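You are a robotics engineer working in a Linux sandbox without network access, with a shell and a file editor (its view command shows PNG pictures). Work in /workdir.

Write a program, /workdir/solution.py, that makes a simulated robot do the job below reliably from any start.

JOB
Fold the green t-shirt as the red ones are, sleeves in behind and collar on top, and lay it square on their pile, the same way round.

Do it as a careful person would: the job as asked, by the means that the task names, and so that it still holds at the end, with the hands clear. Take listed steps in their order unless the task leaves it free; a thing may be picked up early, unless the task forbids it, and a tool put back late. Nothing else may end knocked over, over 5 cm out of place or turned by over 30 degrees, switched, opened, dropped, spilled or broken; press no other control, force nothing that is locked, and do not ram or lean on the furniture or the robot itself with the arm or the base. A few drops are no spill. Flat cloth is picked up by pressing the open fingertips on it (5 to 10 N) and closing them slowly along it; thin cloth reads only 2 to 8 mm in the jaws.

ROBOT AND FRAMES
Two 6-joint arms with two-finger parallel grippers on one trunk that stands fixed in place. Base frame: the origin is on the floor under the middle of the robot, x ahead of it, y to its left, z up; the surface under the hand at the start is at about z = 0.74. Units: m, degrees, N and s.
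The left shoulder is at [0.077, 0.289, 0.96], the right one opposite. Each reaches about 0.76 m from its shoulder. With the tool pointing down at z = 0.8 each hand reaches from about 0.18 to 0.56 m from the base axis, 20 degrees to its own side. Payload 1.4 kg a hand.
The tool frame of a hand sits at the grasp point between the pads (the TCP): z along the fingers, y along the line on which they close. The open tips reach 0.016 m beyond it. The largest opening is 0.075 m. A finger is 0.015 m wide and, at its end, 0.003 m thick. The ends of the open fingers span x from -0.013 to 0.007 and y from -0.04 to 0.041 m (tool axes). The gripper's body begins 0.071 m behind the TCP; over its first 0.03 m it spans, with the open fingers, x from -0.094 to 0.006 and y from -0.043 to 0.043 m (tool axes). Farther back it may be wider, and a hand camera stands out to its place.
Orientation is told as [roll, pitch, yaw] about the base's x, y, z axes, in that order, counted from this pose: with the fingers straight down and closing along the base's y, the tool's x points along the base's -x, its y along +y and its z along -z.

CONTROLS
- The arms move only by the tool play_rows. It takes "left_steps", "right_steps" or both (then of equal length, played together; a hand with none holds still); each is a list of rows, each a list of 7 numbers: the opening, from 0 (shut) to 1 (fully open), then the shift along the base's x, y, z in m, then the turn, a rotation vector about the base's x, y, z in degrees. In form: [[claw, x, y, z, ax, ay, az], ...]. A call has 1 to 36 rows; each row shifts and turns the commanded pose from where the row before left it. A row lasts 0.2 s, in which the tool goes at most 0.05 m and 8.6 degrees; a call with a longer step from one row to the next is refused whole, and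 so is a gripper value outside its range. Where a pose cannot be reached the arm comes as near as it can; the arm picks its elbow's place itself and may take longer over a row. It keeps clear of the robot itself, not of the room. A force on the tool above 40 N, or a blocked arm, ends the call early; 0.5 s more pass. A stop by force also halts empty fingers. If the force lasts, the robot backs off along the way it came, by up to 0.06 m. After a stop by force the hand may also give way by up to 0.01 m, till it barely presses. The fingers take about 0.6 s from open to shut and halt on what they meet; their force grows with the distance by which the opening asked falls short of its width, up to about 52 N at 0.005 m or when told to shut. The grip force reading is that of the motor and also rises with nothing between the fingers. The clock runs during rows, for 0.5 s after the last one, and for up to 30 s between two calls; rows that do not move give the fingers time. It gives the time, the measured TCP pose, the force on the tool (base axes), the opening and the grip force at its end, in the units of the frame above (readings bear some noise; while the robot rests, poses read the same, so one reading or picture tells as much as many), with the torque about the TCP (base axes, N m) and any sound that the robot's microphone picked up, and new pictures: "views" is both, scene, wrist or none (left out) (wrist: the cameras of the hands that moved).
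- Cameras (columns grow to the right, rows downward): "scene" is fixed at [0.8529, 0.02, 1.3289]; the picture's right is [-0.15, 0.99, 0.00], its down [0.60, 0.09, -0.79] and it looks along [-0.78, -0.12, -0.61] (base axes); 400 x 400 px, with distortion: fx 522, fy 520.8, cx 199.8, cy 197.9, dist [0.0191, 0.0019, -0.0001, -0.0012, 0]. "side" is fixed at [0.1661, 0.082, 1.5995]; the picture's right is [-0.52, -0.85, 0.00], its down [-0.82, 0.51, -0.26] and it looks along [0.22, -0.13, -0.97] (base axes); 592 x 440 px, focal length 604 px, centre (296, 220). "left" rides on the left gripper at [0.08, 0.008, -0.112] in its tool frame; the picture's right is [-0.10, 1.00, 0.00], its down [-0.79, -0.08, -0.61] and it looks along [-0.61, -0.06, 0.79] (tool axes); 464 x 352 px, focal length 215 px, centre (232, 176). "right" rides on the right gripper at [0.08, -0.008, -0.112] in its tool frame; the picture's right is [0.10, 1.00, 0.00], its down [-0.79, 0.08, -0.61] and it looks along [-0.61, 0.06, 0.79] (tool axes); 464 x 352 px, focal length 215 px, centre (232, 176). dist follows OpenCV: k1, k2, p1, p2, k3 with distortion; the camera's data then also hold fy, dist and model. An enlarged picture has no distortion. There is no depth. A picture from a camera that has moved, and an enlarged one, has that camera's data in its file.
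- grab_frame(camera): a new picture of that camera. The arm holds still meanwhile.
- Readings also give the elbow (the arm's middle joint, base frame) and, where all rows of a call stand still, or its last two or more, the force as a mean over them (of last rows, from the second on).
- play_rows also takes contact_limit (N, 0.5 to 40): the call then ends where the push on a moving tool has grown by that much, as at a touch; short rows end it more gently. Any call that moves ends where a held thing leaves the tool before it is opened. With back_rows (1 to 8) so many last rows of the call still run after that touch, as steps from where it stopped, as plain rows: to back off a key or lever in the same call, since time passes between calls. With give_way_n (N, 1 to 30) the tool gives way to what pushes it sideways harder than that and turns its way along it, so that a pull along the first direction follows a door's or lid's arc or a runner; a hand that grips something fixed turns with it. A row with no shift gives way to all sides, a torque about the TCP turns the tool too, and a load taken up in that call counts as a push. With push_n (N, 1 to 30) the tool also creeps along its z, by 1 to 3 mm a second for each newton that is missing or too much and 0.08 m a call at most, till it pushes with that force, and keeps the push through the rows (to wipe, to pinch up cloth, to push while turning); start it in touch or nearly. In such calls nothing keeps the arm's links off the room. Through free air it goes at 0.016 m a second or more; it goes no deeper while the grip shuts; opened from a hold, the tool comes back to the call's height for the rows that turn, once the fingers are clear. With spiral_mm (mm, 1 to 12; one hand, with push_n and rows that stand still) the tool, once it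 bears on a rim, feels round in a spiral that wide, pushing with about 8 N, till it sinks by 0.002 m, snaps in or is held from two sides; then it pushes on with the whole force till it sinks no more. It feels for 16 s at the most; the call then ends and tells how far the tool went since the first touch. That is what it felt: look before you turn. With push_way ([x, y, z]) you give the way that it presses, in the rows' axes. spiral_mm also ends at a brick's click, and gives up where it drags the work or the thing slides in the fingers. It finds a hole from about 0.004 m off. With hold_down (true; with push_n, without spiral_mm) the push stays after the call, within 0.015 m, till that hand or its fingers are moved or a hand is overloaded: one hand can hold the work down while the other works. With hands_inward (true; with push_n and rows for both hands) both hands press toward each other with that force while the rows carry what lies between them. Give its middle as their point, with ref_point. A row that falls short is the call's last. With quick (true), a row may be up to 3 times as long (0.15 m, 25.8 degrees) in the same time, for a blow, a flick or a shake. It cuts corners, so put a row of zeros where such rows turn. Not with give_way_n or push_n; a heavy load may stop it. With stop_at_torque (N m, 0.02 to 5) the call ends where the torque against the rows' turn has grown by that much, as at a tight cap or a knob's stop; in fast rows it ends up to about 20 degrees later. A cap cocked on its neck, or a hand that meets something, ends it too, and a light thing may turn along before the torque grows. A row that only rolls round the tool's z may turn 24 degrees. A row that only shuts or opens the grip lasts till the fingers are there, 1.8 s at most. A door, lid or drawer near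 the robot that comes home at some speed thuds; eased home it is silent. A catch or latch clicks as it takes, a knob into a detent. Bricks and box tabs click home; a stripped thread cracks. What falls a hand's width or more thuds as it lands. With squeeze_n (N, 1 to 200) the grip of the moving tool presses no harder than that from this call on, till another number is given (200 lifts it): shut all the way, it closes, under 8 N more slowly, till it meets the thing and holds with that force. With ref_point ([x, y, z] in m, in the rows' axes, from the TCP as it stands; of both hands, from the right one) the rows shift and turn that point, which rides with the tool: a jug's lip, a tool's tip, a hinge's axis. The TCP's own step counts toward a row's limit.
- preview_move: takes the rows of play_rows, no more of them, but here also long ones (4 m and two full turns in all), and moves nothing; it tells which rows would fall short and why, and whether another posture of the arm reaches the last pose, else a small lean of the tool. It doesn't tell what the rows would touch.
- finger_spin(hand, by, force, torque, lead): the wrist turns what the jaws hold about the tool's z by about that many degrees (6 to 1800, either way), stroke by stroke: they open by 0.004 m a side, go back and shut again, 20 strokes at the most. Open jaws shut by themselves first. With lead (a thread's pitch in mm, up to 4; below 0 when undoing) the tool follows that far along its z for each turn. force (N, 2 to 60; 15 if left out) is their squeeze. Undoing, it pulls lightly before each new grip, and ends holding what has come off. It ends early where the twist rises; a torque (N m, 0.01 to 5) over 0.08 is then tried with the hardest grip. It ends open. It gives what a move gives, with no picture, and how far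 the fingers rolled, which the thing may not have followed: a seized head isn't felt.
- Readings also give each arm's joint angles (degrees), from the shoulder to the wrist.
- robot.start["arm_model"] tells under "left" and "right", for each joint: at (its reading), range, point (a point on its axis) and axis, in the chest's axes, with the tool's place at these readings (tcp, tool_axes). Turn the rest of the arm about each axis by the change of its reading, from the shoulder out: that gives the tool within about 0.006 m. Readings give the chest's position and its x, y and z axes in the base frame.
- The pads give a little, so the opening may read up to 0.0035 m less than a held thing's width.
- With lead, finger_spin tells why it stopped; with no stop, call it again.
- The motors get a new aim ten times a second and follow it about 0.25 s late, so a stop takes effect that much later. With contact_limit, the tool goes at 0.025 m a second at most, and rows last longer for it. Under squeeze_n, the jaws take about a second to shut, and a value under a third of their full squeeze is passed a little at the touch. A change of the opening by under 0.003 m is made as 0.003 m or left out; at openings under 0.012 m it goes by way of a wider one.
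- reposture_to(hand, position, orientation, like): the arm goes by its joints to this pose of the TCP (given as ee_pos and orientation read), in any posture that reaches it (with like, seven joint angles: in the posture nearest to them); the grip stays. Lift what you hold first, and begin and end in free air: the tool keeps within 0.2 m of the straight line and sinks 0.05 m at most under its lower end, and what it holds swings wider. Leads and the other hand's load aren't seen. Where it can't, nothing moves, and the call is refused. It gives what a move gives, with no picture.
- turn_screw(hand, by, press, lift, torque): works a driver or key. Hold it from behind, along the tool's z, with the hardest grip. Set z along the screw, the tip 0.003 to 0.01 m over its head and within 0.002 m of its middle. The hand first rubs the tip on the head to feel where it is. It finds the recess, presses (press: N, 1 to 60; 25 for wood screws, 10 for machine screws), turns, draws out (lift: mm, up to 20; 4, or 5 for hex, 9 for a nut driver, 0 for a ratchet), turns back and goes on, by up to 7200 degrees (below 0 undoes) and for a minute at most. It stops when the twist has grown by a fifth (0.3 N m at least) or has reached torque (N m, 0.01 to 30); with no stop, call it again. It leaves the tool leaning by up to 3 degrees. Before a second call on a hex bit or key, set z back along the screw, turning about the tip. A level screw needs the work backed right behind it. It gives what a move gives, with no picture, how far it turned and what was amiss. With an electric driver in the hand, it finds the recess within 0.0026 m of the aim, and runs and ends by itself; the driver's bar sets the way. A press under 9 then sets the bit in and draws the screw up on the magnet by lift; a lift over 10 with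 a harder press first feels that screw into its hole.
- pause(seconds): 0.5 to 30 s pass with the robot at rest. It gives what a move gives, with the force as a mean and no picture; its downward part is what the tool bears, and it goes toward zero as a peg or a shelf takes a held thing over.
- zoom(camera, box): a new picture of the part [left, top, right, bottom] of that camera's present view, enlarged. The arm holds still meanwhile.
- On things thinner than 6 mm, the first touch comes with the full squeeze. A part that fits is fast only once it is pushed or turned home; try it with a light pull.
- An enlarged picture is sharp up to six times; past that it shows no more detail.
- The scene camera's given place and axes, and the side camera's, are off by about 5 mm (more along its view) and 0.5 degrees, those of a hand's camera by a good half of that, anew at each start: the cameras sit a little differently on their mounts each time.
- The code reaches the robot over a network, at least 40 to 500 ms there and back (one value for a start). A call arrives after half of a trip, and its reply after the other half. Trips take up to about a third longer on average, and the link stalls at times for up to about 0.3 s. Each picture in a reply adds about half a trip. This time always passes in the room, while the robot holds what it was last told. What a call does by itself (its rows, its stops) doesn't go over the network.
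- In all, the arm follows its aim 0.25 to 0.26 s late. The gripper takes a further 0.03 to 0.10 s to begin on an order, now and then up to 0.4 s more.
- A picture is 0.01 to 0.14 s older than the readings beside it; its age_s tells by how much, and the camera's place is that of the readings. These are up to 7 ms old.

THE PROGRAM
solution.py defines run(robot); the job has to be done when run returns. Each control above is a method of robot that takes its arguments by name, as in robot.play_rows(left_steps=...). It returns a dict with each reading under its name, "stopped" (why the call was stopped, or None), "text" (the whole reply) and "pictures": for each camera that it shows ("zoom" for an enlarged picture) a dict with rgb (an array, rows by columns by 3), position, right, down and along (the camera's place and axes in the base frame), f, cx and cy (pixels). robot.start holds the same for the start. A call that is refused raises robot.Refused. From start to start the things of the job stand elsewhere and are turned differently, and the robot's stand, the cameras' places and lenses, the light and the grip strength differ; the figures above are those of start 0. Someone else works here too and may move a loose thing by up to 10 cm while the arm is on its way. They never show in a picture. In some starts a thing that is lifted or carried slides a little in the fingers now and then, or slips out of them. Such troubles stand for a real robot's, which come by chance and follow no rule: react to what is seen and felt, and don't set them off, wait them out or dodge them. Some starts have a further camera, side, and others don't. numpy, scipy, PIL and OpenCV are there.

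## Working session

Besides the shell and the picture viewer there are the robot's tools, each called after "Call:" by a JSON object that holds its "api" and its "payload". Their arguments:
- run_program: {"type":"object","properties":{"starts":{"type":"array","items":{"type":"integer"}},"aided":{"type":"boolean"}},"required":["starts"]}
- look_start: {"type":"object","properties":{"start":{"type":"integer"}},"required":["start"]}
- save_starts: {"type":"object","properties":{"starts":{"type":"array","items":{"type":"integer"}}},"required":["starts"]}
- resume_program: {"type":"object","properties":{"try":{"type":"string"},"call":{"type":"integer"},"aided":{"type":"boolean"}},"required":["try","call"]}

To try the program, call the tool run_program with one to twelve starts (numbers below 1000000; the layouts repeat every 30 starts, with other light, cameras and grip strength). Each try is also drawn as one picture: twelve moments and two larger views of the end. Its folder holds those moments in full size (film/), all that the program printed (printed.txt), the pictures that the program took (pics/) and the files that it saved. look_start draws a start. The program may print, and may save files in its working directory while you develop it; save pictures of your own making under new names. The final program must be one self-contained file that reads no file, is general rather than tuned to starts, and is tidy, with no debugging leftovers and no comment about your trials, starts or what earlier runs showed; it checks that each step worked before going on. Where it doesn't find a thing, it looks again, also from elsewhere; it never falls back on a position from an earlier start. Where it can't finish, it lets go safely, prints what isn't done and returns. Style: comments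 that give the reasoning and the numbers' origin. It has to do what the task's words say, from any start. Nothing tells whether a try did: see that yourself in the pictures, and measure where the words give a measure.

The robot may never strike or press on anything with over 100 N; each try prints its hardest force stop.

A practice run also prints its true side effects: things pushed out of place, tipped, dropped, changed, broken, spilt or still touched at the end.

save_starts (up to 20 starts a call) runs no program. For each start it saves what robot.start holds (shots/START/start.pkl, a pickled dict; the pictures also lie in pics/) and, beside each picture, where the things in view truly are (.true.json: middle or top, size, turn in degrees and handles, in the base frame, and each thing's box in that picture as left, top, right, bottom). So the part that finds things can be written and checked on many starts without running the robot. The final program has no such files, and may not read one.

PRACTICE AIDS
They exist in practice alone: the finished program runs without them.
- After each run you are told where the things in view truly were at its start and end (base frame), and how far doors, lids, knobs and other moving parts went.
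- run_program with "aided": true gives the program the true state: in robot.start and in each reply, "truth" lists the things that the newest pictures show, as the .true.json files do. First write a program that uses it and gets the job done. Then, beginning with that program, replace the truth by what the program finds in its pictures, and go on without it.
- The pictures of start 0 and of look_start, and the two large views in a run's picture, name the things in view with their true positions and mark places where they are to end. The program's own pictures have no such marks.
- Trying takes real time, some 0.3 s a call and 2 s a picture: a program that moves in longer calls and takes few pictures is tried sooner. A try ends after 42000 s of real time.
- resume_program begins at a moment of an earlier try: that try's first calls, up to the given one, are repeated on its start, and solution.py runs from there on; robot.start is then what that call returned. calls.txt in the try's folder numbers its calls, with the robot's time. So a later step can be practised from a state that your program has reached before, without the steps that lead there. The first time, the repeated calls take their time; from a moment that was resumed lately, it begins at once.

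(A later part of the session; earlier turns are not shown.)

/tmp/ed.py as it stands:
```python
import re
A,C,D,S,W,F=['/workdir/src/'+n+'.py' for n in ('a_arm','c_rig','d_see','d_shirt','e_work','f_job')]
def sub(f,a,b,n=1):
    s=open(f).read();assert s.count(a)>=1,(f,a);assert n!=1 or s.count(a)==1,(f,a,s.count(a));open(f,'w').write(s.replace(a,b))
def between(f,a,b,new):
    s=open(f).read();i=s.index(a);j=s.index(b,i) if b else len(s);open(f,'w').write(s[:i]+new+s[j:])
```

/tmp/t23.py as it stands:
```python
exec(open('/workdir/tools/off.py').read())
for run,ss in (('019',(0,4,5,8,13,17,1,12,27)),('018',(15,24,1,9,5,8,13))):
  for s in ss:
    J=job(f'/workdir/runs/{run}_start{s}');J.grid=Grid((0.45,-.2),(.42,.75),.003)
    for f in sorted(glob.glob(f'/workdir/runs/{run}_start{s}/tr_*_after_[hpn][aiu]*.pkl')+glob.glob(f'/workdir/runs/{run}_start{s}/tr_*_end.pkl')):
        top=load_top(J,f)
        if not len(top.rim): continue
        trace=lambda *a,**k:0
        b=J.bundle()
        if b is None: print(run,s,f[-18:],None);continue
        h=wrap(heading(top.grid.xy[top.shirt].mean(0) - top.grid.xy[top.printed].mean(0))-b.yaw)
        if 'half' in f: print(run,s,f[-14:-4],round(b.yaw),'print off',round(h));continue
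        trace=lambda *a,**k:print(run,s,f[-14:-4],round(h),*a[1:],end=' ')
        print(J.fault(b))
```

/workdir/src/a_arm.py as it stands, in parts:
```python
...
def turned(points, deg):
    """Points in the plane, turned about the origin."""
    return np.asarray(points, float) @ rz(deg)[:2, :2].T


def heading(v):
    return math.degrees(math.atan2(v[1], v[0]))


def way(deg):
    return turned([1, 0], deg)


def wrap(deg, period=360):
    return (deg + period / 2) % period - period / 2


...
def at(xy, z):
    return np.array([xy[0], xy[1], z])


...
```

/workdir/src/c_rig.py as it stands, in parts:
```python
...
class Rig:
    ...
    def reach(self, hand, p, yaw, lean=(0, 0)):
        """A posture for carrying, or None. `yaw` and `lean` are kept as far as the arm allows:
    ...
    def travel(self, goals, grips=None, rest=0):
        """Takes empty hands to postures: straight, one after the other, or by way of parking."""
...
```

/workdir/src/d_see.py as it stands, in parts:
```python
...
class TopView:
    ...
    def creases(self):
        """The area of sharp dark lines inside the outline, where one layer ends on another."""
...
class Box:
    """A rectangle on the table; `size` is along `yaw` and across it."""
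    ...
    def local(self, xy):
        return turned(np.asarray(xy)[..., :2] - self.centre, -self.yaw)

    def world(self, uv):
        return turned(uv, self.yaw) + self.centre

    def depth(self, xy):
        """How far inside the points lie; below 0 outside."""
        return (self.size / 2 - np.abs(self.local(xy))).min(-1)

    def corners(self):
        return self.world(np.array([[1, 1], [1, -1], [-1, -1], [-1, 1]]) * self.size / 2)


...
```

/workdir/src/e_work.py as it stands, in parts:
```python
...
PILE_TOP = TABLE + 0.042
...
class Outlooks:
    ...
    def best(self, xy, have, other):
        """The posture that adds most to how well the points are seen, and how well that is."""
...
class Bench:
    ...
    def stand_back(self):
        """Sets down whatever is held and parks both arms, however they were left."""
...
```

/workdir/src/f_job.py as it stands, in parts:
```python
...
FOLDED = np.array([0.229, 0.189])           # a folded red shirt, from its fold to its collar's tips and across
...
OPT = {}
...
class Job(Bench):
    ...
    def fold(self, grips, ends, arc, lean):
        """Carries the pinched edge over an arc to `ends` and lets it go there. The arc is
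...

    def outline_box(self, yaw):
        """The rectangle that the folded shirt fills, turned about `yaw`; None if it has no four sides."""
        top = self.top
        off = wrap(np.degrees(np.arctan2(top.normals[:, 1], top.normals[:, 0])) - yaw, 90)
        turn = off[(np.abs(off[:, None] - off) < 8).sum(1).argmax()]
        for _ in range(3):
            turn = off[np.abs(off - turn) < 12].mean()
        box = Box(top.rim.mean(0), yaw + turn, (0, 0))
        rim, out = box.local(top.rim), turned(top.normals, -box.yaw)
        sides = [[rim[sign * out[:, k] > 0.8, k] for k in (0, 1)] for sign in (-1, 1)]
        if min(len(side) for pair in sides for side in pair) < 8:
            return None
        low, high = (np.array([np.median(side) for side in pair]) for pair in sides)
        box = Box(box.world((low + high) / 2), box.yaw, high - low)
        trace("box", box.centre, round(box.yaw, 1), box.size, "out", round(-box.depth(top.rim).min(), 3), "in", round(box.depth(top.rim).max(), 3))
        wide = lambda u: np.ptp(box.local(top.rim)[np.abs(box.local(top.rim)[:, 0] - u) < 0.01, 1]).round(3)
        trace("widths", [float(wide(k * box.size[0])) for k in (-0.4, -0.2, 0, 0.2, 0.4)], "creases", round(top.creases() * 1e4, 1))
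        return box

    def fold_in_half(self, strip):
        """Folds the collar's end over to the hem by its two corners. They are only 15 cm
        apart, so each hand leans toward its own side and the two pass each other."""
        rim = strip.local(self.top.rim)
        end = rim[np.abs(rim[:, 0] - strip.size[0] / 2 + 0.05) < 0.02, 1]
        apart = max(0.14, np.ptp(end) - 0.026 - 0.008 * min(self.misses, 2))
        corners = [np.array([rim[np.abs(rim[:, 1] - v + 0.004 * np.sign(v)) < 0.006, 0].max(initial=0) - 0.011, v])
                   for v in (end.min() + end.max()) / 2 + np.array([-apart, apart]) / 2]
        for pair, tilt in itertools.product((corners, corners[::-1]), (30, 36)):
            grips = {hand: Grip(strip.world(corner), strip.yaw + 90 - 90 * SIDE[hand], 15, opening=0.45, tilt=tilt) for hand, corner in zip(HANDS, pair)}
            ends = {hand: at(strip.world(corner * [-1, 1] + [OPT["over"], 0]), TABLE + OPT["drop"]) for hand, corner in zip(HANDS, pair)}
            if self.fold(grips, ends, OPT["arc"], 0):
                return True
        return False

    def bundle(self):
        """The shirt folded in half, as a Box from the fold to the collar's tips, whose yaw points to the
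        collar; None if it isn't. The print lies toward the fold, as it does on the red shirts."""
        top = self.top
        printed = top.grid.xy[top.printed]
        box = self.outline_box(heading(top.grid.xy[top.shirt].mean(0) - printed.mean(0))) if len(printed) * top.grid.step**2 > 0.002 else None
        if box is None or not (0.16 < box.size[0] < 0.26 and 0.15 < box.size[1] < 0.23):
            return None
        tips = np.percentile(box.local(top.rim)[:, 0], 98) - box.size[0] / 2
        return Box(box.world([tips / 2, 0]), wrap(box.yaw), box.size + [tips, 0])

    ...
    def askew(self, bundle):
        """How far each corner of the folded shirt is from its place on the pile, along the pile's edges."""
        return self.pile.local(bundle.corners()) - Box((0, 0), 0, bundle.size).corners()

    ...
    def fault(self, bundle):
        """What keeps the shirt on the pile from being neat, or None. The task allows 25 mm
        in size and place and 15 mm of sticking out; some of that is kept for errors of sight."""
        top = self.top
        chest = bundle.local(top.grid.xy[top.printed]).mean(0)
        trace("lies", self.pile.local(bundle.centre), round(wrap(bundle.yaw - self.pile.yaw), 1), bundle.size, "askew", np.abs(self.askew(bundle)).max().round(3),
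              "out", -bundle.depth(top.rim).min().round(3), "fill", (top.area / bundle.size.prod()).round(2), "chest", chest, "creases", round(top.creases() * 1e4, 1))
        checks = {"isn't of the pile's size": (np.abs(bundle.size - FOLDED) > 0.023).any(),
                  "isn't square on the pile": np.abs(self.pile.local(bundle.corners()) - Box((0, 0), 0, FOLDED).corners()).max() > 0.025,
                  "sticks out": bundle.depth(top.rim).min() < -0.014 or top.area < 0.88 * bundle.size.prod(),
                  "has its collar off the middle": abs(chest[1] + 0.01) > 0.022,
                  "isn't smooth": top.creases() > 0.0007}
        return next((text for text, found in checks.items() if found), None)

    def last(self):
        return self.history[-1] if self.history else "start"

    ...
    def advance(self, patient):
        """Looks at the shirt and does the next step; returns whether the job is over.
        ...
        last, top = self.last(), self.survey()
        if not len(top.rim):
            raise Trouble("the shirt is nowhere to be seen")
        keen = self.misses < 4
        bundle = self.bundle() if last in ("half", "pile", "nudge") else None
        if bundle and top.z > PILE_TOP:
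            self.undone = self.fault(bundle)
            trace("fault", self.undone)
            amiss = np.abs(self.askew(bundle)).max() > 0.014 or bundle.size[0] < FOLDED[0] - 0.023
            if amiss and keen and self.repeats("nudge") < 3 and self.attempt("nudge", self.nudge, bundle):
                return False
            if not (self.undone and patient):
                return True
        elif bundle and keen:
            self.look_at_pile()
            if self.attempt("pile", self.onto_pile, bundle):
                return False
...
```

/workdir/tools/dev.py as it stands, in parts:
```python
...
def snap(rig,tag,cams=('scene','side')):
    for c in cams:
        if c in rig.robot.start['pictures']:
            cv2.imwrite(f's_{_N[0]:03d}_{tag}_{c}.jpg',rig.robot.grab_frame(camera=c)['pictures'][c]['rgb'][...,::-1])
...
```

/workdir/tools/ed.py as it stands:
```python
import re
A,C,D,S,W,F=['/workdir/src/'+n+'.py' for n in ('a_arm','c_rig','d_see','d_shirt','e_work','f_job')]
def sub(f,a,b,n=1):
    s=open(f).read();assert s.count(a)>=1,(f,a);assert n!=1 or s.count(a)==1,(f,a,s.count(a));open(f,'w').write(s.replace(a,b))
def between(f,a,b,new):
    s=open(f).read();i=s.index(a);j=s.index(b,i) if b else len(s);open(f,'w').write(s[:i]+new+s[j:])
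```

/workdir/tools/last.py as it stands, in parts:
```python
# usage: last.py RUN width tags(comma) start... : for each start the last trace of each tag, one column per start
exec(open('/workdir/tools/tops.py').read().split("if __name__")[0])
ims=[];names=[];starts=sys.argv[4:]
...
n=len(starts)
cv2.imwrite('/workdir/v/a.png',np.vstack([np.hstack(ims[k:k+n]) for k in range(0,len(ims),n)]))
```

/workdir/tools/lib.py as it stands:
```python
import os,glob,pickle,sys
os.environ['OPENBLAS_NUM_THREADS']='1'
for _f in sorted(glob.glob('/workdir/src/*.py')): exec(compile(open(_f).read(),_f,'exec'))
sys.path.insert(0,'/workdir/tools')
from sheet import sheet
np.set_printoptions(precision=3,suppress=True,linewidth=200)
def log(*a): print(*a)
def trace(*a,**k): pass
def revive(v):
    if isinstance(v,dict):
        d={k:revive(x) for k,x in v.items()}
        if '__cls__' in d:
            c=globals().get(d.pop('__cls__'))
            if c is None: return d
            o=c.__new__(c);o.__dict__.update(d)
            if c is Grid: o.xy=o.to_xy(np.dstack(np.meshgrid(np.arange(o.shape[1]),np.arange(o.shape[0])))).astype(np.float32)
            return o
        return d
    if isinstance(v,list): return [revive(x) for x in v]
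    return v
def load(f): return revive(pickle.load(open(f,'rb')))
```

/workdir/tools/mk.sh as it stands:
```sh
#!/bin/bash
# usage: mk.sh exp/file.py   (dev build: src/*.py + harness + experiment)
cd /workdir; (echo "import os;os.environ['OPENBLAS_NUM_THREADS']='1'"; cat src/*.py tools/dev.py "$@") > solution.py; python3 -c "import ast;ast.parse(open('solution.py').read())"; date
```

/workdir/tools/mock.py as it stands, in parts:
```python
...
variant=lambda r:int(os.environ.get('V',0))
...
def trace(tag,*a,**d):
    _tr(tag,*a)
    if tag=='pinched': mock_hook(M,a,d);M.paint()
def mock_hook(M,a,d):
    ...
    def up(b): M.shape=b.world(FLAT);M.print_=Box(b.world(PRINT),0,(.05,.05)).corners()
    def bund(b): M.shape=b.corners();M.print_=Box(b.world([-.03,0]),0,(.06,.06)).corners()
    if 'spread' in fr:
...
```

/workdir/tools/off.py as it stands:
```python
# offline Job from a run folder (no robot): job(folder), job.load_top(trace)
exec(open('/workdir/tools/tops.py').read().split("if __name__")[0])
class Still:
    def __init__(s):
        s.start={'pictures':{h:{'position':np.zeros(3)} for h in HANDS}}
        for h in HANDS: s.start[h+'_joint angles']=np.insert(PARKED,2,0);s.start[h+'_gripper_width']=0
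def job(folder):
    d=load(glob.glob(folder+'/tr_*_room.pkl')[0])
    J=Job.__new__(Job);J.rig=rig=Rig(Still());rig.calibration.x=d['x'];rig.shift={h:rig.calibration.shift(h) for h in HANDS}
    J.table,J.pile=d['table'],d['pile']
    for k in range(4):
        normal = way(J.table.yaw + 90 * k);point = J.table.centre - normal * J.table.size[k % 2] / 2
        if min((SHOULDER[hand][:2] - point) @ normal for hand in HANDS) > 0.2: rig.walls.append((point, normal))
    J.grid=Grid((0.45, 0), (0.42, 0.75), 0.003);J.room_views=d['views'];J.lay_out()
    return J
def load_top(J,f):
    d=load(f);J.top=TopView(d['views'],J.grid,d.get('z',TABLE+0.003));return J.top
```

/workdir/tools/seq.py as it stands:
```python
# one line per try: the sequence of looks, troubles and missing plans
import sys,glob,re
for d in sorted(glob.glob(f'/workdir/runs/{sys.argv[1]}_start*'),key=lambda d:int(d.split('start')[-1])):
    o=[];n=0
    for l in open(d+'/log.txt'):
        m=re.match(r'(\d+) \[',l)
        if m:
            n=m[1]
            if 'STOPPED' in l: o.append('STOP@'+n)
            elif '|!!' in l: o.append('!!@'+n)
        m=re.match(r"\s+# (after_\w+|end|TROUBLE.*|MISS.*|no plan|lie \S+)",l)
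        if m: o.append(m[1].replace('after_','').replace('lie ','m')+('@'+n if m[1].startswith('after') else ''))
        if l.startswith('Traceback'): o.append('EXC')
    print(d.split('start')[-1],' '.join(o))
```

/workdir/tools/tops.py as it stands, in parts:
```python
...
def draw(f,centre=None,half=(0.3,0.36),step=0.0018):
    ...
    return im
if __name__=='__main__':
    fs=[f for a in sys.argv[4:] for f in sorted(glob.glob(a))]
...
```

```bash
cd /workdir; cat > /tmp/e.py <<'E'
exec(open('/workdir/tools/ed.py').read())
between(F,"    def outline_box(self, yaw):","    def fold_in_half(",'''    def outline_box(self, yaw):
        """The rectangle that the folded shirt fills, turned about `yaw`; None if it has no four sides."""
        top = self.top
        off = wrap(np.degrees(np.arctan2(top.normals[:, 1], top.normals[:, 0])) - yaw, 90)
        box = Box(top.rim.mean(0), yaw + off[(np.abs(off[:, None] - off) < 8).sum(1).argmax()], (0, 0))
        for _ in range(4):
            rim, out = box.local(top.rim), turned(top.normals, -box.yaw)
            sides = [rim[out @ way(90 * k) > 0.9] for k in range(4)]
            if min(map(len, sides)) < 8:
                return None
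            ahead, left, behind, right = (np.median(side[:, k % 2]) for k, side in enumerate(sides))
            # The turn that fits all four sides best.
            along, beside = np.vstack([turned(side - side.mean(0), -90 * k - 90) for k, side in enumerate(sides)]).T
            box = Box(box.world([(ahead + behind) / 2, (left + right) / 2]), box.yaw + math.degrees(along @ beside / (along @ along)),
                      (ahead - behind, left - right))
        trace("box", box.centre, round(box.yaw, 1), box.size, "out", round(-box.depth(top.rim).min(), 3), "in", round(box.depth(top.rim).max(), 3), "creases", round(top.creases() * 1e4, 1))
        return box

''')
between(F,"    def bundle(self):","        if box is None or not (0.16",'''    def bundle(self):
        """The shirt folded in half, as a Box from the fold to the collar's tips, whose yaw points to the collar;
        None if it isn't. Where it has been lost on the way, the print tells that yaw: it lies toward the fold."""
        top = self.top
        printed = top.grid.xy[top.printed]
        if len(printed) * top.grid.step**2 < 0.002:
            return None
        box = self.outline_box(self.pile.yaw if top.z > PILE_TOP else 90 if self.last() == "half" else
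                               heading(top.grid.xy[top.shirt].mean(0) - printed.mean(0)))
''')
sub(F,'''Box((0, 0), 0, FOLDED).corners()).max() > 0.025''','''Box((0, 0), 0, FOLDED).corners()).max() > 0.024''')
sub(F,'''"has its collar off the middle": abs(chest[1] + 0.01) > 0.022,''','''"has its collar off the middle": chest[0] > -0.015 or abs(chest[1] + 0.012) > 0.015,''')
sub(F,'''> 0.014 or bundle.size[0] < FOLDED[0] - 0.023''','''> 0.014''')
E
python3 /tmp/e.py; python3 /tmp/t23.py | cut -c1-150 | grep "^019"
cat > exp/e13.py <<'E'
def arc_round(rise): return [((1-math.cos(a))/2,rise/2*math.sin(a)) for a in np.radians([30,60,90,120,150,180])]
def arc_low(rise): return [(g,rise/2*h) for g,h in [(0.07,0.5),(0.2,0.85),(0.38,1),(0.58,0.8),(0.76,0.4),(0.9,0.1),(1,0)]]
ORDER=[36,37,41,44,48,49,52,53,56,58,59,32]
@guarded
def run(robot):
    V=variant(robot);K=ORDER.index(V) if V in ORDER else V%12
    arc,drop,over=((arc_low(0.78),0.025,0.04),(arc_round(0.5),0.06,0.075),(arc_round(0.42),0.09,0.09))[K%3]
    OPT.update(root=K%2,flap={'left':(0.005,0.015),'right':((0.035,0.025),(0.041,0.045),(0.048,0.06),(0.035,0.035))[K//3]},lean=(40,40,40,55)[K//3],
               flap_arc=arc_low(0.8),arc=arc,drop=drop,over=over)
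    J=Job(robot);trace('variant',K,{k:v for k,v in OPT.items() if 'arc' not in k})
    for n in range(30):
        if time.time()-_T0>(6000 if J.last() in ('over','strip','half','pile','nudge') else 4500) and J.last() not in ('pile','nudge'): break
        try:
            if J.advance(time.time()-_T0<3900):
                q=J.rig.reach("right", at(J.pile.world([-0.1, 0.22]), 0.86), -70, 20 * way(-70))
                if q is not None: J.rig.travel({"right":q}, rest=1)
                snap(J.rig, "end", ("side", "right"));trace('END',J.undone);return
        except Miss as t: trace('MISS',t)
        except Trouble as t:
            trace('TROUBLE',t);snap(J.rig,'trouble');J.stand_back()
E
tools/mk.sh exp/e13.py; sed -i 's/def bund(b): M.shape=b.corners();M.print_=Box(b.world(\[-.03,0\])/def bund(b): M.shape=b.corners();M.print_=Box(b.world([-.04,-.012])/' tools/mock.py
for a in "0 0" "1 2" "2 9" "11 27"; do set -- $a; V=$1 python3 tools/mock.py $2 | tail -5; grep -v "^[0-9]" /tmp/mock/log.txt | grep -i "no plan\|TROUBLE\|MISS\|Error\|END\|fault\|# side\|# tow" | cut -c1-140; done
```

```text
019 0 after_half 92 print off -16
019 0 after_pile 14 [0.003 0.008] 7.2 [0.201 0.174] askew 0.021 out 0.004 fill 1.0 chest [-0.031 -0.007] creases 0.0 isn't of the pile's size
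019 0 fter_nudge 19 [0.003 0.005] 5.8 [0.202 0.176] askew 0.016 out 0.004 fill 0.99 chest [-0.031 -0.01 ] creases 1.1 isn't of the pile's size
019 0 fter_nudge 23 [0.002 0.002] 4.2 [0.201 0.182] askew 0.01 out 0.003 fill 0.98 chest [-0.031 -0.012] creases 1.7 isn't of the pile's size
019 4 after_half 91 print off 8
019 4 after_pile 24 [0.002 0.008] 7.2 [0.208 0.182] askew 0.022 out 0.002 fill 0.99 chest [-0.034 -0.013] creases 0.5 isn't square on the pile
019 4 fter_nudge 31 [0.005 0.005] 5.1 [0.208 0.187] askew 0.015 out 0.008 fill 0.98 chest [-0.035 -0.019] creases 1.8 None
019 4 fter_nudge 44 [ 0.007 -0.003] 3.2 [0.204 0.201] askew 0.013 out 0.008 fill 0.96 chest [-0.036 -0.029] creases 6.4 isn't of the pile's size
019 4 fter_nudge 43 [ 0.001 -0.006] -1.1 [0.207 0.208] askew 0.008 out 0.009 fill 0.94 chest [-0.038 -0.032] creases 5.0 has its collar off the middle
019 5 after_half 83 print off 2
019 5 after_pile 15 [0.003 0.004] 3.8 [0.212 0.183] askew 0.011 out 0.003 fill 1.02 chest [-0.053 -0.013] creases 0.4 None
019 8 after_half 86 print off 1
019 8 after_pile 16 [ 0.02  -0.002] -4.7 [0.211 0.2  ] askew 0.029 out 0.005 fill 0.98 chest [-0.061 -0.017] creases 2.8 isn't square on the pile
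019 8 fter_nudge 9 [0.014 0.005] -0.8 [0.216 0.197] askew 0.015 out 0.006 fill 1.0 chest [-0.064 -0.011] creases 5.1 None
019 8 fter_nudge 12 [ 0.009 -0.   ] -1.3 [0.22  0.203] askew 0.011 out 0.006 fill 0.99 chest [-0.069 -0.015] creases 4.4 None
019 8 fter_nudge 12 [0.007 0.001] -1.3 [0.22  0.202] askew 0.009 out 0.005 fill 1.0 chest [-0.067 -0.014] creases 5.3 None
019 13 after_half 93 print off -16
019 13 after_pile 14 [0.006 0.015] 6.3 [0.209 0.182] askew 0.027 out 0.004 fill 0.98 chest [-0.04  -0.008] creases 1.2 isn't square on the pile
019 13 fter_nudge 20 [0.008 0.01 ] 4.8 [0.207 0.188] askew 0.019 out 0.003 fill 0.97 chest [-0.038 -0.013] creases 4.2 isn't square on the pile
019 13 fter_nudge 25 [0.01  0.007] 3.4 [0.207 0.19 ] askew 0.015 out 0.003 fill 0.96 chest [-0.039 -0.016] creases 5.3 isn't square on the pile
019 13 fter_nudge 27 [0.009 0.003] 1.3 [0.206 0.193] askew 0.011 out 0.004 fill 0.95 chest [-0.04  -0.018] creases 11.1 isn't of the pile's size
019 17 after_half 87 print off 7
019 17 after_pile 18 [ 0.015 -0.006] -0.8 [0.21  0.187] askew 0.016 out 0.007 fill 0.98 chest [-0.063 -0.018] creases 5.1 isn't square on the pile
019 17 fter_nudge 10 [ 0.011 -0.001] 0.1 [0.221 0.189] askew 0.011 out 0.005 fill 0.97 chest [-0.067 -0.01 ] creases 3.3 None
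019 17 fter_nudge 11 [ 0.006 -0.004] -2.4 [0.223 0.189] askew 0.01 out 0.004 fill 0.97 chest [-0.069 -0.011] creases 3.4 None
019 17 fter_nudge 9 [ 0.002 -0.002] -0.3 [0.224 0.188] askew 0.002 out 0.007 fill 0.99 chest [-0.07  -0.009] creases 3.1 None
019 1 after_half 86 print off -5
019 12 after_half 93 print off 16
019 27 after_half 89 print off -15
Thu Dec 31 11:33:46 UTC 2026
time 655.6000000000004 calls 451 cpu 24.433692899
   # side -0.99 [ 0.282 -0.076] [ 0.641 -0.093] 0.335
   # tow 0.12 57 0.91 0.64
   # fault isn't of the pile's size
   # side -0.99 [ 0.282 -0.076] [ 0.641 -0.093] 0.335
   # tow 0.12 57 0.91 0.64
   # fault isn't square on the pile
   # side -0.99 [ 0.282 -0.076] [ 0.641 -0.093] 0.335
   # tow 0.12 57 0.91 0.64
   # fault isn't of the pile's size
   # side -0.99 [ 0.282 -0.076] [ 0.641 -0.093] 0.335
   # tow 0.12 57 0.91 0.64
   # fault isn't square on the pile
time 631.6000000000005 calls 453 cpu 22.298647412
   # side -0.69 [ 0.324 -0.111] [ 0.633 -0.228] 0.325
   # no plan {'left': array([ 0.33 , -0.273]), 'right': array([ 0.478, -0.271])}
   # tow 0.12 92 1.06 0.76
   # tow 0.08 80 1.01 0.74
   # tow 0.04 68 0.97 0.72
   # tow 0 57 0.97 0.71
   # fault isn't of the pile's size
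   # side -0.69 [ 0.324 -0.111] [ 0.633 -0.228] 0.325
   # no plan {'left': array([ 0.33 , -0.273]), 'right': array([ 0.478, -0.271])}
   # tow 0.12 91 1.05 0.76
   # tow 0.08 79 1.0 0.74
   # tow 0.04 67 0.96 0.71
   # tow 0 56 0.96 0.71
   # fault isn't of the pile's size
   # MISS the cloth isn't where it was seen
   # fault isn't of the pile's size
   # side -0.69 [ 0.324 -0.111] [ 0.633 -0.228] 0.325
   # no plan {'left': array([ 0.33 , -0.273]), 'right': array([ 0.478, -0.271])}
   # tow 0.12 91 1.05 0.76
   # tow 0.08 79 1.0 0.74
   # tow 0.04 67 0.96 0.71
   # tow 0 56 0.96 0.71
   # fault isn't of the pile's size
   # side -0.69 [ 0.324 -0.111] [ 0.633 -0.228] 0.325
   # no plan {'left': array([ 0.33 , -0.273]), 'right': array([ 0.478, -0.271])}
   # tow 0.12 91 1.05 0.76
   # tow 0.08 79 1.0 0.74
   # tow 0.04 67 0.96 0.71
   # tow 0 56 0.96 0.71
   # fault isn't of the pile's size
time 659.8 calls 475 cpu 26.398460907
   # side -0.99 [ 0.282 -0.076] [ 0.642 -0.094] 0.335
   # tow 0.12 52 0.89 0.59
   # fault isn't of the pile's size
   # side -0.99 [ 0.282 -0.076] [ 0.642 -0.094] 0.335
   # tow 0.12 52 0.88 0.59
   # fault isn't of the pile's size
   # side -0.99 [ 0.282 -0.076] [ 0.642 -0.094] 0.335
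   # tow 0.12 52 0.89 0.59
   # fault isn't of the pile's size
   # side -0.99 [ 0.282 -0.076] [ 0.642 -0.094] 0.335
   # tow 0.12 52 0.88 0.59
   # fault isn't of the pile's size
time 586.6000000000004 calls 420 cpu 26.910457377
   # side -0.69 [ 0.283 -0.11 ] [ 0.591 -0.23 ] 0.325
   # tow 0.12 74 1.05 0.72
   # tow 0.08 62 1.01 0.7
   # fault isn't of the pile's size
   # MISS the cloth isn't where it was seen
   # fault isn't of the pile's size
   # side -0.69 [ 0.283 -0.11 ] [ 0.591 -0.23 ] 0.325
   # tow 0.12 74 1.05 0.72
   # tow 0.08 62 1.01 0.7
   # fault isn't of the pile's size
   # MISS the cloth isn't where it was seen
   # fault isn't of the pile's size
   # side -0.69 [ 0.283 -0.11 ] [ 0.591 -0.23 ] 0.325
   # tow 0.12 74 1.05 0.72
   # tow 0.08 62 1.01 0.7
   # fault isn't of the pile's size
   # MISS the cloth isn't where it was seen
   # fault isn't of the pile's size
   # side -0.69 [ 0.283 -0.11 ] [ 0.591 -0.23 ] 0.325
```

```bash
cd /workdir; cat > /tmp/e.py <<'E'
exec(open('/workdir/tools/ed.py').read())
sub(F,'''np.abs(self.askew(bundle)).max() > 0.014''','''np.abs(self.askew(bundle)).max() > (0.008 if self.undone else 0.014)''')
E
python3 /tmp/e.py; tools/mk.sh exp/e13.py; for a in "4 0" "5 10" "3 16"; do set -- $a; V=$1 python3 tools/mock.py $2 | tail -2; grep -v "^[0-9]" /tmp/mock/log.txt | grep -i "TROUBLE\|Error\|END" | sort | uniq -c| cut -c1-140; done
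```

```text
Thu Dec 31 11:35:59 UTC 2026
time 654.8000000000004 calls 451 cpu 27.444335083
EXC Trouble("the arms are in each other's way")
time 31.799999999999997 calls 51 cpu 3.242812547
      1     raise Trouble("the arms are in each other's way")
      1 Trouble: the arms are in each other's way
time 1098.399999999996 calls 738 cpu 48.703651344
```

Call:
{"api": "run_program", "payload": {"starts": [36,37,41,44,48,49,52,53,56,58,59,32], "aided": true}}

```text
start 36: the program ran to its end; ended at 210 s after 159 calls; force stops 0; side effects: none; picture: runs/020_start36/film.png
truly, at the start (base frame, m): green t-shirt middle [0.385, -0.218, 0.767], its own corners (two of the hem, then the upper outer ends) [[0.381, -0.131, 0.742], [0.379, -0.173, 0.742], [0.432, -0.272, 0.741], [0.339, -0.152, 0.751]], the middle of its top edge [0.386, -0.124, 0.743], 24% lying open; folded red t-shirt middle [0.36, -0.681, 0.771], turned -89.0 degrees; folded red t-shirt middle [0.37, -0.677, 0.75], turned -91.0 degrees
truly, at the end (base frame, m): green t-shirt middle [0.335, -0.677, 0.792], its own corners (two of the hem, then the upper outer ends) [[0.458, -0.636, 0.799], [0.451, -0.716, 0.799], [0.362, -0.672, 0.788], [0.324, -0.732, 0.796]], the middle of its top edge [0.42, -0.696, 0.789], 28% lying open; folded red t-shirt middle [0.36, -0.681, 0.771], turned -89.0 degrees; folded red t-shirt middle [0.37, -0.677, 0.75], turned -91.0 degrees

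start 37: the program ran to its end; ended at 453 s after 283 calls; force stops 0; side effects: none; picture: runs/020_start37/film.png
truly, at the start (base frame, m): green t-shirt middle [0.397, -0.072, 0.767], its own corners (two of the hem, then the upper outer ends) [[0.41, 0.014, 0.742], [0.399, -0.027, 0.742], [0.433, -0.133, 0.741], [0.364, 0.002, 0.751]], the middle of its top edge [0.416, 0.02, 0.743], 24% lying open; folded red t-shirt middle [0.41, -0.531, 0.771], turned -89.0 degrees; folded red t-shirt middle [0.42, -0.527, 0.75], turned -91.0 degrees
truly, at the end (base frame, m): green t-shirt middle [0.388, -0.532, 0.793], its own corners (two of the hem, then the upper outer ends) [[0.508, -0.481, 0.792], [0.508, -0.575, 0.802], [0.393, -0.561, 0.793], [0.382, -0.591, 0.796]], the middle of its top edge [0.475, -0.572, 0.797], 30% lying open; folded red t-shirt middle [0.409, -0.532, 0.771], turned -89.0 degrees; folded red t-shirt middle [0.42, -0.527, 0.75], turned -91.0 degrees

start 41: the program ran to its end; ended at 255 s after 163 calls; force stops 0; side effects: none; picture: runs/020_start41/film.png
truly, at the start (base frame, m): green t-shirt middle [0.329, -0.13, 0.767], its own corners (two of the hem, then the upper outer ends) [[0.318, -0.044, 0.742], [0.319, -0.086, 0.742], [0.381, -0.179, 0.741], [0.277, -0.069, 0.751]], the middle of its top edge [0.322, -0.037, 0.743], 24% lying open; folded red t-shirt middle [0.36, -0.581, 0.771], turned -89.0 degrees; folded red t-shirt middle [0.37, -0.577, 0.75], turned -91.0 degrees
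truly, at the end (base frame, m): green t-shirt middle [0.342, -0.568, 0.792], its own corners (two of the hem, then the upper outer ends) [[0.44, -0.498, 0.792], [0.453, -0.586, 0.799], [0.384, -0.544, 0.789], [0.335, -0.612, 0.803]], the middle of its top edge [0.437, -0.573, 0.799], 27% lying open; folded red t-shirt middle [0.36, -0.581, 0.771], turned -89.0 degrees; folded red t-shirt middle [0.37, -0.577, 0.75], turned -91.0 degrees

start 44: the program ran to its end; ended at 261 s after 164 calls; force stops 0; side effects: none; picture: runs/020_start44/film.png
truly, at the start (base frame, m): green t-shirt middle [0.501, -0.298, 0.767], its own corners (two of the hem, then the upper outer ends) [[0.523, -0.213, 0.742], [0.508, -0.253, 0.742], [0.53, -0.363, 0.741], [0.476, -0.221, 0.751]], the middle of its top edge [0.53, -0.208, 0.743], 24% lying open; folded red t-shirt middle [0.46, -0.681, 0.771], turned -89.0 degrees; folded red t-shirt middle [0.47, -0.677, 0.75], turned -91.0 degrees
truly, at the end (base frame, m): green t-shirt middle [0.445, -0.679, 0.793], its own corners (two of the hem, then the upper outer ends) [[0.571, -0.645, 0.792], [0.572, -0.696, 0.801], [0.434, -0.762, 0.783], [0.439, -0.72, 0.799]], the middle of its top edge [0.528, -0.698, 0.797], 30% lying open; folded red t-shirt middle [0.459, -0.681, 0.771], turned -87.0 degrees; folded red t-shirt middle [0.47, -0.677, 0.75], turned -91.0 degrees

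start 48: the program ran to its end; ended at 288 s after 210 calls; force stops 0; side effects: none; picture: runs/020_start48/film.png
truly, at the start (base frame, m): green t-shirt middle [0.327, -0.148, 0.767], its own corners (two of the hem, then the upper outer ends) [[0.351, -0.064, 0.742], [0.335, -0.103, 0.742], [0.355, -0.214, 0.741], [0.304, -0.071, 0.751]], the middle of its top edge [0.358, -0.059, 0.743], 24% lying open; folded red t-shirt middle [0.36, -0.581, 0.771], turned -89.0 degrees; folded red t-shirt middle [0.37, -0.577, 0.75], turned -91.0 degrees
truly, at the end (base frame, m): green t-shirt middle [0.325, -0.586, 0.793], its own corners (two of the hem, then the upper outer ends) [[0.434, -0.551, 0.787], [0.432, -0.605, 0.798], [0.35, -0.668, 0.793], [0.332, -0.644, 0.803]], the middle of its top edge [0.413, -0.603, 0.792], 28% lying open; folded red t-shirt middle [0.339, -0.593, 0.771], turned -87.0 degrees; folded red t-shirt middle [0.37, -0.577, 0.75], turned -91.0 degrees

start 49: the program ran to its end; ended at 445 s after 283 calls; force stops 0; side effects: none; picture: runs/020_start49/film.png
truly, at the start (base frame, m): green t-shirt middle [0.402, -0.167, 0.767], its own corners (two of the hem, then the upper outer ends) [[0.367, -0.087, 0.742], [0.38, -0.127, 0.742], [0.465, -0.2, 0.741], [0.335, -0.122, 0.751]], the middle of its top edge [0.369, -0.079, 0.743], 24% lying open; folded red t-shirt middle [0.36, -0.631, 0.771], turned -89.0 degrees; folded red t-shirt middle [0.37, -0.627, 0.75], turned -91.0 degrees
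truly, at the end (base frame, m): green t-shirt middle [0.237, -0.696, 0.788], its own corners (two of the hem, then the upper outer ends) [[0.329, -0.63, 0.777], [0.342, -0.71, 0.789], [0.28, -0.731, 0.791], [0.231, -0.742, 0.798]], the middle of its top edge [0.332, -0.694, 0.804], 26% lying open; folded red t-shirt middle [0.254, -0.724, 0.75], turned -92.0 degrees; folded red t-shirt middle [0.225, -0.745, 0.771], turned -87.0 degrees

start 52: the program ran to its end; ended at 197 s after 153 calls; force stops 0; side effects: none; picture: runs/020_start52/film.png
truly, at the start (base frame, m): green t-shirt middle [0.368, -0.036, 0.767], its own corners (two of the hem, then the upper outer ends) [[0.398, 0.045, 0.742], [0.38, 0.007, 0.742], [0.391, -0.104, 0.741], [0.351, 0.042, 0.751]], the middle of its top edge [0.405, 0.05, 0.743], 24% lying open; folded red t-shirt middle [0.36, -0.481, 0.771], turned -89.0 degrees; folded red t-shirt middle [0.37, -0.477, 0.75], turned -91.0 degrees
truly, at the end (base frame, m): green t-shirt middle [0.344, -0.48, 0.794], its own corners (two of the hem, then the upper outer ends) [[0.449, -0.456, 0.79], [0.463, -0.494, 0.792], [0.342, -0.555, 0.79], [0.351, -0.538, 0.805]], the middle of its top edge [0.444, -0.489, 0.8], 25% lying open; folded red t-shirt middle [0.36, -0.481, 0.771], turned -89.0 degrees; folded red t-shirt middle [0.37, -0.477, 0.75], turned -91.0 degrees

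start 53: the program ran to its end; ended at 357 s after 220 calls; force stops 0; side effects: none; picture: runs/020_start53/film.png
truly, at the start (base frame, m): green t-shirt middle [0.468, -0.33, 0.767], its own corners (two of the hem, then the upper outer ends) [[0.46, -0.244, 0.742], [0.46, -0.286, 0.742], [0.518, -0.381, 0.741], [0.419, -0.267, 0.751]], the middle of its top edge [0.464, -0.237, 0.743], 24% lying open; folded red t-shirt middle [0.41, -0.731, 0.771], turned -89.0 degrees
truly, at the end (base frame, m): green t-shirt middle [0.493, 0.004, 0.75], its own corners (two of the hem, then the upper outer ends) [[0.366, 0.162, 0.762], [0.309, -0.071, 0.75], [0.629, -0.093, 0.767], [0.563, 0.071, 0.741]], the middle of its top edge [0.619, -0.043, 0.742], 62% lying open

start 56: the program ran to its end; ended at 371 s after 206 calls; force stops 0; side effects: none; picture: runs/020_start56/film.png
truly, at the start (base frame, m): green t-shirt middle [0.386, -0.125, 0.767], its own corners (two of the hem, then the upper outer ends) [[0.402, -0.039, 0.742], [0.391, -0.08, 0.742], [0.421, -0.188, 0.741], [0.356, -0.051, 0.751]], the middle of its top edge [0.408, -0.034, 0.743], 24% lying open; folded red t-shirt middle [0.36, -0.531, 0.771], turned -89.0 degrees; folded red t-shirt middle [0.37, -0.527, 0.75], turned -91.0 degrees
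truly, at the end (base frame, m): green t-shirt middle [0.414, -0.044, 0.744], its own corners (two of the hem, then the upper outer ends) [[0.559, 0.166, 0.745], [0.294, 0.169, 0.75], [0.242, -0.188, 0.759], [0.657, -0.125, 0.741]], the middle of its top edge [0.424, -0.224, 0.742], 90% lying open; folded red t-shirt middle [0.37, -0.527, 0.75], turned -91.0 degrees; folded red t-shirt middle [0.337, -0.547, 0.771], turned -88.0 degrees

start 58: the program ran to its end; ended at 293 s after 162 calls; force stops 0; side effects: none; picture: runs/020_start58/film.png
truly, at the start (base frame, m): green t-shirt middle [0.362, -0.212, 0.767], its own corners (two of the hem, then the upper outer ends) [[0.397, -0.132, 0.742], [0.376, -0.169, 0.742], [0.38, -0.281, 0.741], [0.349, -0.132, 0.751]], the middle of its top edge [0.404, -0.128, 0.743], 24% lying open; folded red t-shirt middle [0.41, -0.681, 0.771], turned -89.0 degrees; folded red t-shirt middle [0.42, -0.677, 0.75], turned -91.0 degrees
truly, at the end (base frame, m): green t-shirt middle [0.391, -0.664, 0.791], its own corners (two of the hem, then the upper outer ends) [[0.522, -0.61, 0.789], [0.502, -0.675, 0.796], [0.318, -0.779, 0.79], [0.383, -0.7, 0.793]], the middle of its top edge [0.482, -0.687, 0.793], 31% lying open; folded red t-shirt middle [0.41, -0.681, 0.771], turned -89.0 degrees; folded red t-shirt middle [0.42, -0.677, 0.75], turned -91.0 degrees

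start 59: the program ran to its end; ended at 311 s after 213 calls; force stops 0; side effects: none; picture: runs/020_start59/film.png
truly, at the start (base frame, m): green t-shirt middle [0.409, 0.033, 0.767], its own corners (two of the hem, then the upper outer ends) [[0.423, 0.119, 0.742], [0.412, 0.078, 0.742], [0.444, -0.029, 0.741], [0.377, 0.107, 0.751]], the middle of its top edge [0.429, 0.125, 0.743], 24% lying open; folded red t-shirt middle [0.41, -0.431, 0.771], turned -89.0 degrees; folded red t-shirt middle [0.42, -0.427, 0.75], turned -91.0 degrees
truly, at the end (base frame, m): green t-shirt middle [0.352, 0.017, 0.746], its own corners (two of the hem, then the upper outer ends) [[0.274, 0.286, 0.755], [0.445, 0.053, 0.752], [0.279, -0.215, 0.762], [0.547, 0.115, 0.742]], the middle of its top edge [0.442, -0.117, 0.742], 63% lying open; folded red t-shirt middle [0.407, -0.432, 0.771], turned -88.0 degrees; folded red t-shirt middle [0.42, -0.427, 0.75], turned -91.0 degrees

start 32: the program ran to its end; ended at 342 s after 233 calls; force stops 0; side effects: none; picture: runs/020_start32/film.png
truly, at the start (base frame, m): green t-shirt middle [0.469, -0.303, 0.767], its own corners (two of the hem, then the upper outer ends) [[0.451, -0.218, 0.742], [0.456, -0.26, 0.742], [0.525, -0.348, 0.741], [0.413, -0.246, 0.751]], the middle of its top edge [0.454, -0.211, 0.743], 24% lying open
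truly, at the end (base frame, m): green t-shirt middle [0.518, -0.028, 0.747], its own corners (two of the hem, then the upper outer ends) [[0.385, 0.146, 0.776], [0.293, -0.098, 0.773], [0.601, -0.21, 0.754], [0.687, 0.06, 0.756]], the middle of its top edge [0.675, -0.095, 0.742], 76% lying open
```

```bash
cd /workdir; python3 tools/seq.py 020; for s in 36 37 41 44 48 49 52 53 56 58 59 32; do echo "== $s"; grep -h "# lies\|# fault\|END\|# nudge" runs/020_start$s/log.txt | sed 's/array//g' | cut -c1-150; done
```

```text
32 start@60 m0.28 spread@81 m0.55 MISS the cloth isn't where it was seen spread@92 m0.56 hem@103 m0.59 hem@113 m0.66 spread@133 m0.85 hem@145 m0.76 no plan spread@165 m0.5 no plan spread@186 m0.75 no plan no plan spread@206 m0.64 MISS the cloth isn't where it was seen spread@215 m0.67 hem@226 m0.66
36 start@56 m0.3 spread@77 m0.65 hem@88 m1.21 side@99 m1.28 over@111 m0.88 strip@124 half@137 pile@149 nudge@156
37 start@56 m0.27 spread@77 m0.52 hem@88 m1.37 side@99 m1.18 over@111 m0.9 strip@124 half@137 pile@153 m0.35 spread@174 m0.53 side@185 m0.79 hem@196 m0.96 side@206 m1.28 over@218 m0.88 strip@231 half@246 pile@262 nudge@271 nudge@280
41 start@56 m0.28 spread@76 m0.63 hem@87 m1.03 side@98 m1.23 over@110 m0.9 strip@123 half@136 pile@152 m0.35 MISS the fingers missed the cloth pile@160
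44 start@62 m0.3 spread@82 m0.7 hem@93 m1.22 side@104 m1.22 over@116 m0.89 strip@129 half@142 pile@154 nudge@161
48 start@56 m0.28 spread@77 m0.33 spread@97 m0.85 hem@109 m1.14 no plan no plan side@121 m1.31 side@133 m1.22 over@147 m0.88 strip@160 half@173 pile@189 nudge@198 nudge@207
49 start@56 m0.28 spread@80 m0.74 hem@95 m1.25 side@106 m1.32 over@118 m0.88 strip@131 half@144 pile@156 nudge@165 m0.35 MISS the fingers missed the cloth nudge@171 m0.35 spread@191 m0.49 side@206 m0.63 over@217 m0.86 strip@230 half@243 pile@257 nudge@266 nudge@273 nudge@280
52 start@56 m0.29 spread@76 m0.68 hem@87 m1.15 side@98 m1.26 over@110 m0.91 strip@123 half@136 pile@150
53 start@60 m0.27 spread@80 m0.7 hem@91 m1.34 side@102 m1.34 over@114 m0.87 strip@127 half@140 pile@152 m0.36 MISS the cloth isn't where it was seen spread@179 m0.48 hem@190 m0.52 no plan no plan spread@212 m0.43
56 start@56 m0.3 spread@77 m0.7 hem@90 m1.3 side@101 m1.37 over@112 m0.9 strip@125 half@138 pile@154 nudge@163 m0.36 spread@186 m0.53 side@197 m0.85
58 start@56 m0.28 spread@76 m0.74 hem@87 m1.34 side@98 m1.28 over@110 m0.91 strip@123 no plan half@136 pile@150 nudge@159
59 start@59 m0.31 spread@80 m0.41 side@91 m0.66 side@102 m0.81 side@113 m0.9 over@124 m0.87 strip@137 half@150 pile@162 nudge@169 m0.35 MISS the fingers missed the cloth nudge@175 m0.34 spread@194 m0.42
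== 36
   # lies [0.01 0.01] 5.9 [0.216 0.188] askew 0.021 out 0.004 fill 1.0 chest [-0.054 -0.015] creases 1.2
   # fault isn't square on the pile
   # nudge [-0.086 -0.072] [-0.02 -0.  ] expect [-0.005  0.004] 1.5
   # lies [-0.005  0.002] 1.3 [0.217 0.191] askew 0.007 out 0.01 fill 1.01 chest [-0.058 -0.018] creases 1.3
   # fault None
   # END None
== 37
   # lies [-0.012  0.015] 5.0 [0.206 0.18 ] askew 0.024 out 0.003 fill 1.0 chest [-0.04  -0.019] creases 0.6
   # fault isn't of the pile's size
   # lies [0.011 0.009] 3.3 [0.212 0.193] askew 0.017 out 0.015 fill 1.0 chest [-0.058 -0.021] creases 7.3
   # fault isn't square on the pile
   # nudge [-0.084 -0.075] [-0.016 -0.004] expect [-0.002  0.002] 0.9
   # lies [0.001 0.006] 1.6 [0.211 0.199] askew 0.009 out 0.023 fill 1.0 chest [-0.063 -0.025] creases 11.9
   # fault sticks out
   # nudge [-0.084 -0.077] [-0.004 -0.   ] expect [-0.001  0.004] 0.7
   # lies [-0.004  0.004] 1.2 [0.214 0.197] askew 0.006 out 0.025 fill 1.01 chest [-0.061 -0.023] creases 11.6
   # fault sticks out
   # END sticks out
== 41
   # lies [-0.005  0.011] 6.8 [0.209 0.19 ] askew 0.024 out 0.009 fill 0.98 chest [-0.042 -0.02 ] creases 1.9
   # fault isn't square on the pile
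   # lies [-0.004  0.011] 5.8 [0.209 0.189] askew 0.022 out 0.007 fill 0.98 chest [-0.041 -0.018] creases 1.4
   # fault None
   # END None
== 44
   # lies [0.016 0.006] 1.1 [0.214 0.2  ] askew 0.018 out 0.009 fill 0.98 chest [-0.058 -0.021] creases 0.0
   # fault isn't square on the pile
   # nudge [-0.085 -0.078] [-0.016 -0.004] expect [ 0.002 -0.002] -1.3
   # lies [ 0.008 -0.002] -0.1 [0.216 0.207] askew 0.008 out 0.011 fill 0.97 chest [-0.063 -0.023] creases 0.1
   # fault None
   # END None
== 48
   # lies [0.019 0.004] 2.5 [0.208 0.186] askew 0.024 out 0.007 fill 0.97 chest [-0.044 -0.015] creases 2.0
   # fault isn't square on the pile
   # nudge [-0.082 -0.071] [-0.02  -0.004] expect [ 0.003 -0.004] -0.8
   # lies [ 0.007 -0.006] -1.2 [0.213 0.193] askew 0.009 out 0.009 fill 0.97 chest [-0.052 -0.023] creases 7.4
   # fault isn't smooth
   # nudge [-0.084  0.074] [-0.008  0.004] expect [-0.001 -0.   ] -0.6
   # lies [-0.018  0.001] -0.2 [0.215 0.19 ] askew 0.018 out 0.012 fill 0.97 chest [-0.054 -0.016] creases 4.7
   # fault isn't square on the pile
   # END isn't square on the pile
== 49
   # lies [0.02  0.021] -0.2 [0.208 0.198] askew 0.021 out 0.006 fill 0.99 chest [-0.042 -0.005] creases 0.1
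   # fault isn't square on the pile
   # nudge [-0.082 -0.077] [-0.02 -0.02] expect [-0.002  0.002] 0.5
   # lies [-0.016  0.001] -1.7 [0.209 0.2  ] askew 0.019 out 0.005 fill 0.98 chest [-0.042 -0.007] creases 1.7
   # fault isn't square on the pile
   # lies [-0.015  0.   ] -1.2 [0.207 0.204] askew 0.017 out 0.006 fill 0.98 chest [-0.04  -0.011] creases 0.4
   # fault isn't square on the pile
   # lies [0.074 0.032] -6.8 [0.203 0.174] askew 0.085 out 0.006 fill 0.98 chest [-0.039 -0.018] creases 5.8
   # fault isn't of the pile's size
   # nudge [-0.079 -0.065] [-0.045 -0.045] expect [ 0.023 -0.005] -2.2
   # lies [0.06 0.03] -5.5 [0.197 0.171] askew 0.069 out 0.005 fill 0.99 chest [-0.037 -0.019] creases 14.9
   # fault isn't of the pile's size
   # nudge [-0.077 -0.064] [-0.045 -0.045] expect [ 0.01  -0.008] -1.4
   # lies [ 0.036 -0.   ] 3.0 [0.207 0.192] askew 0.041 out 0.01 fill 0.99 chest [-0.05  -0.025] creases 9.2
   # fault isn't square on the pile
   # nudge [-0.081  0.074] [-0.025  0.012] expect [0.013 0.014] 4.0
   # lies [0.021 0.036] 6.7 [0.211 0.194] askew 0.049 out 0.008 fill 0.97 chest [-0.05  -0.024] creases 1.0
   # fault isn't square on the pile
   # END isn't square on the pile
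== 52
   # lies [0.    0.005] 4.8 [0.208 0.172] askew 0.014 out 0.003 fill 1.0 chest [-0.042 -0.022] creases 0.2
   # fault None
   # END None
== 53
   # lies [-0.003  0.012] 4.5 [0.203 0.191] askew 0.021 out 0.002 fill 1.01 chest [-0.04  -0.022] creases 0.0
   # fault isn't of the pile's size
== 56
   # lies [0.022 0.012] 4.3 [0.205 0.181] askew 0.029 out 0.003 fill 0.99 chest [-0.041 -0.021] creases 0.5
   # fault isn't of the pile's size
   # nudge [-0.08  -0.069] [-0.029 -0.008] expect [-0.002 -0.001] 0.3
   # lies [-0.021 -0.005] -2.5 [0.203 0.191] askew 0.026 out 0.004 fill 1.0 chest [-0.042 -0.026] creases 4.1
   # fault isn't of the pile's size
== 58
   # lies [0.008 0.009] 2.1 [0.213 0.198] askew 0.013 out 0.013 fill 0.99 chest [-0.053  0.004] creases 4.8
   # fault has its collar off the middle
   # nudge [-0.084 -0.077] [-0.012 -0.004] expect [-0.002  0.003] 0.4
   # lies [0.006 0.006] 2.0 [0.215 0.204] askew 0.009 out 0.011 fill 0.97 chest [-0.06  -0.002] creases 2.4
   # fault None
   # END None
== 59
   # lies [0.002 0.007] 1.2 [0.204 0.185] askew 0.009 out 0.003 fill 0.99 chest [-0.04  -0.009] creases 0.4
   # fault isn't of the pile's size
   # nudge [-0.08 -0.07] [-0.004 -0.004] expect [-0.003  0.003] 1.4
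   # lies [-0.006 -0.002] 1.4 [0.204 0.186] askew 0.008 out 0.003 fill 0.99 chest [-0.04  -0.007] creases 0.3
   # fault isn't of the pile's size
   # lies [-0.005  0.   ] 0.0 [0.206 0.186] askew 0.005 out 0.004 fill 0.99 chest [-0.039 -0.008] creases 1.4
   # fault isn't of the pile's size
== 32
```

```bash
cd /workdir; cat > tools/first.py <<'E'
# usage: first.py RUN width tags(comma; tag or tag:index) start... : one column per start
exec(open('/workdir/tools/tops.py').read().split("if __name__")[0])
ims=[];names=[];starts=sys.argv[4:]
for tag in sys.argv[3].split(','):
    tag,_,k=tag.partition(':');k=int(k or 0)
    for s in starts:
        fs=sorted(glob.glob(f'/workdir/runs/{sys.argv[1]}_start{s}/tr_*_after_{tag}.pkl'))
        half={'half':(0.15,0.15),'pile':(0.16,0.15),'nudge':(0.16,0.15),'strip':(0.13,0.24)}.get(tag,(0.25,0.27))
        if -len(fs)<=k<len(fs): im=draw(fs[k],None,half,0.0012);names.append(fs[k].split('start')[1].replace('tr_','').replace('after_','')[:-4])
        else: im=np.zeros((int(half[0]*2/0.0012),int(half[1]*2/0.0012),3),np.uint8);names.append('')
        w=int(sys.argv[2]);im=cv2.resize(im,(w,int(w*half[0]/half[1])),interpolation=cv2.INTER_AREA)
        cv2.putText(im,names[-1],(2,12),0,0.42,(0,0,0),3);cv2.putText(im,names[-1],(2,12),0,0.42,(255,255,255),1);ims.append(im)
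n=len(starts)
cv2.imwrite('/workdir/v/a.png',np.vstack([np.hstack(ims[k:k+n]) for k in range(0,len(ims),n)]))
E
python3 tools/first.py 020 165 side,over,strip,half,pile,nudge:-1 36 37 41 44 48 49 52 53 56 58 59 32
```

```text
(no output)
```

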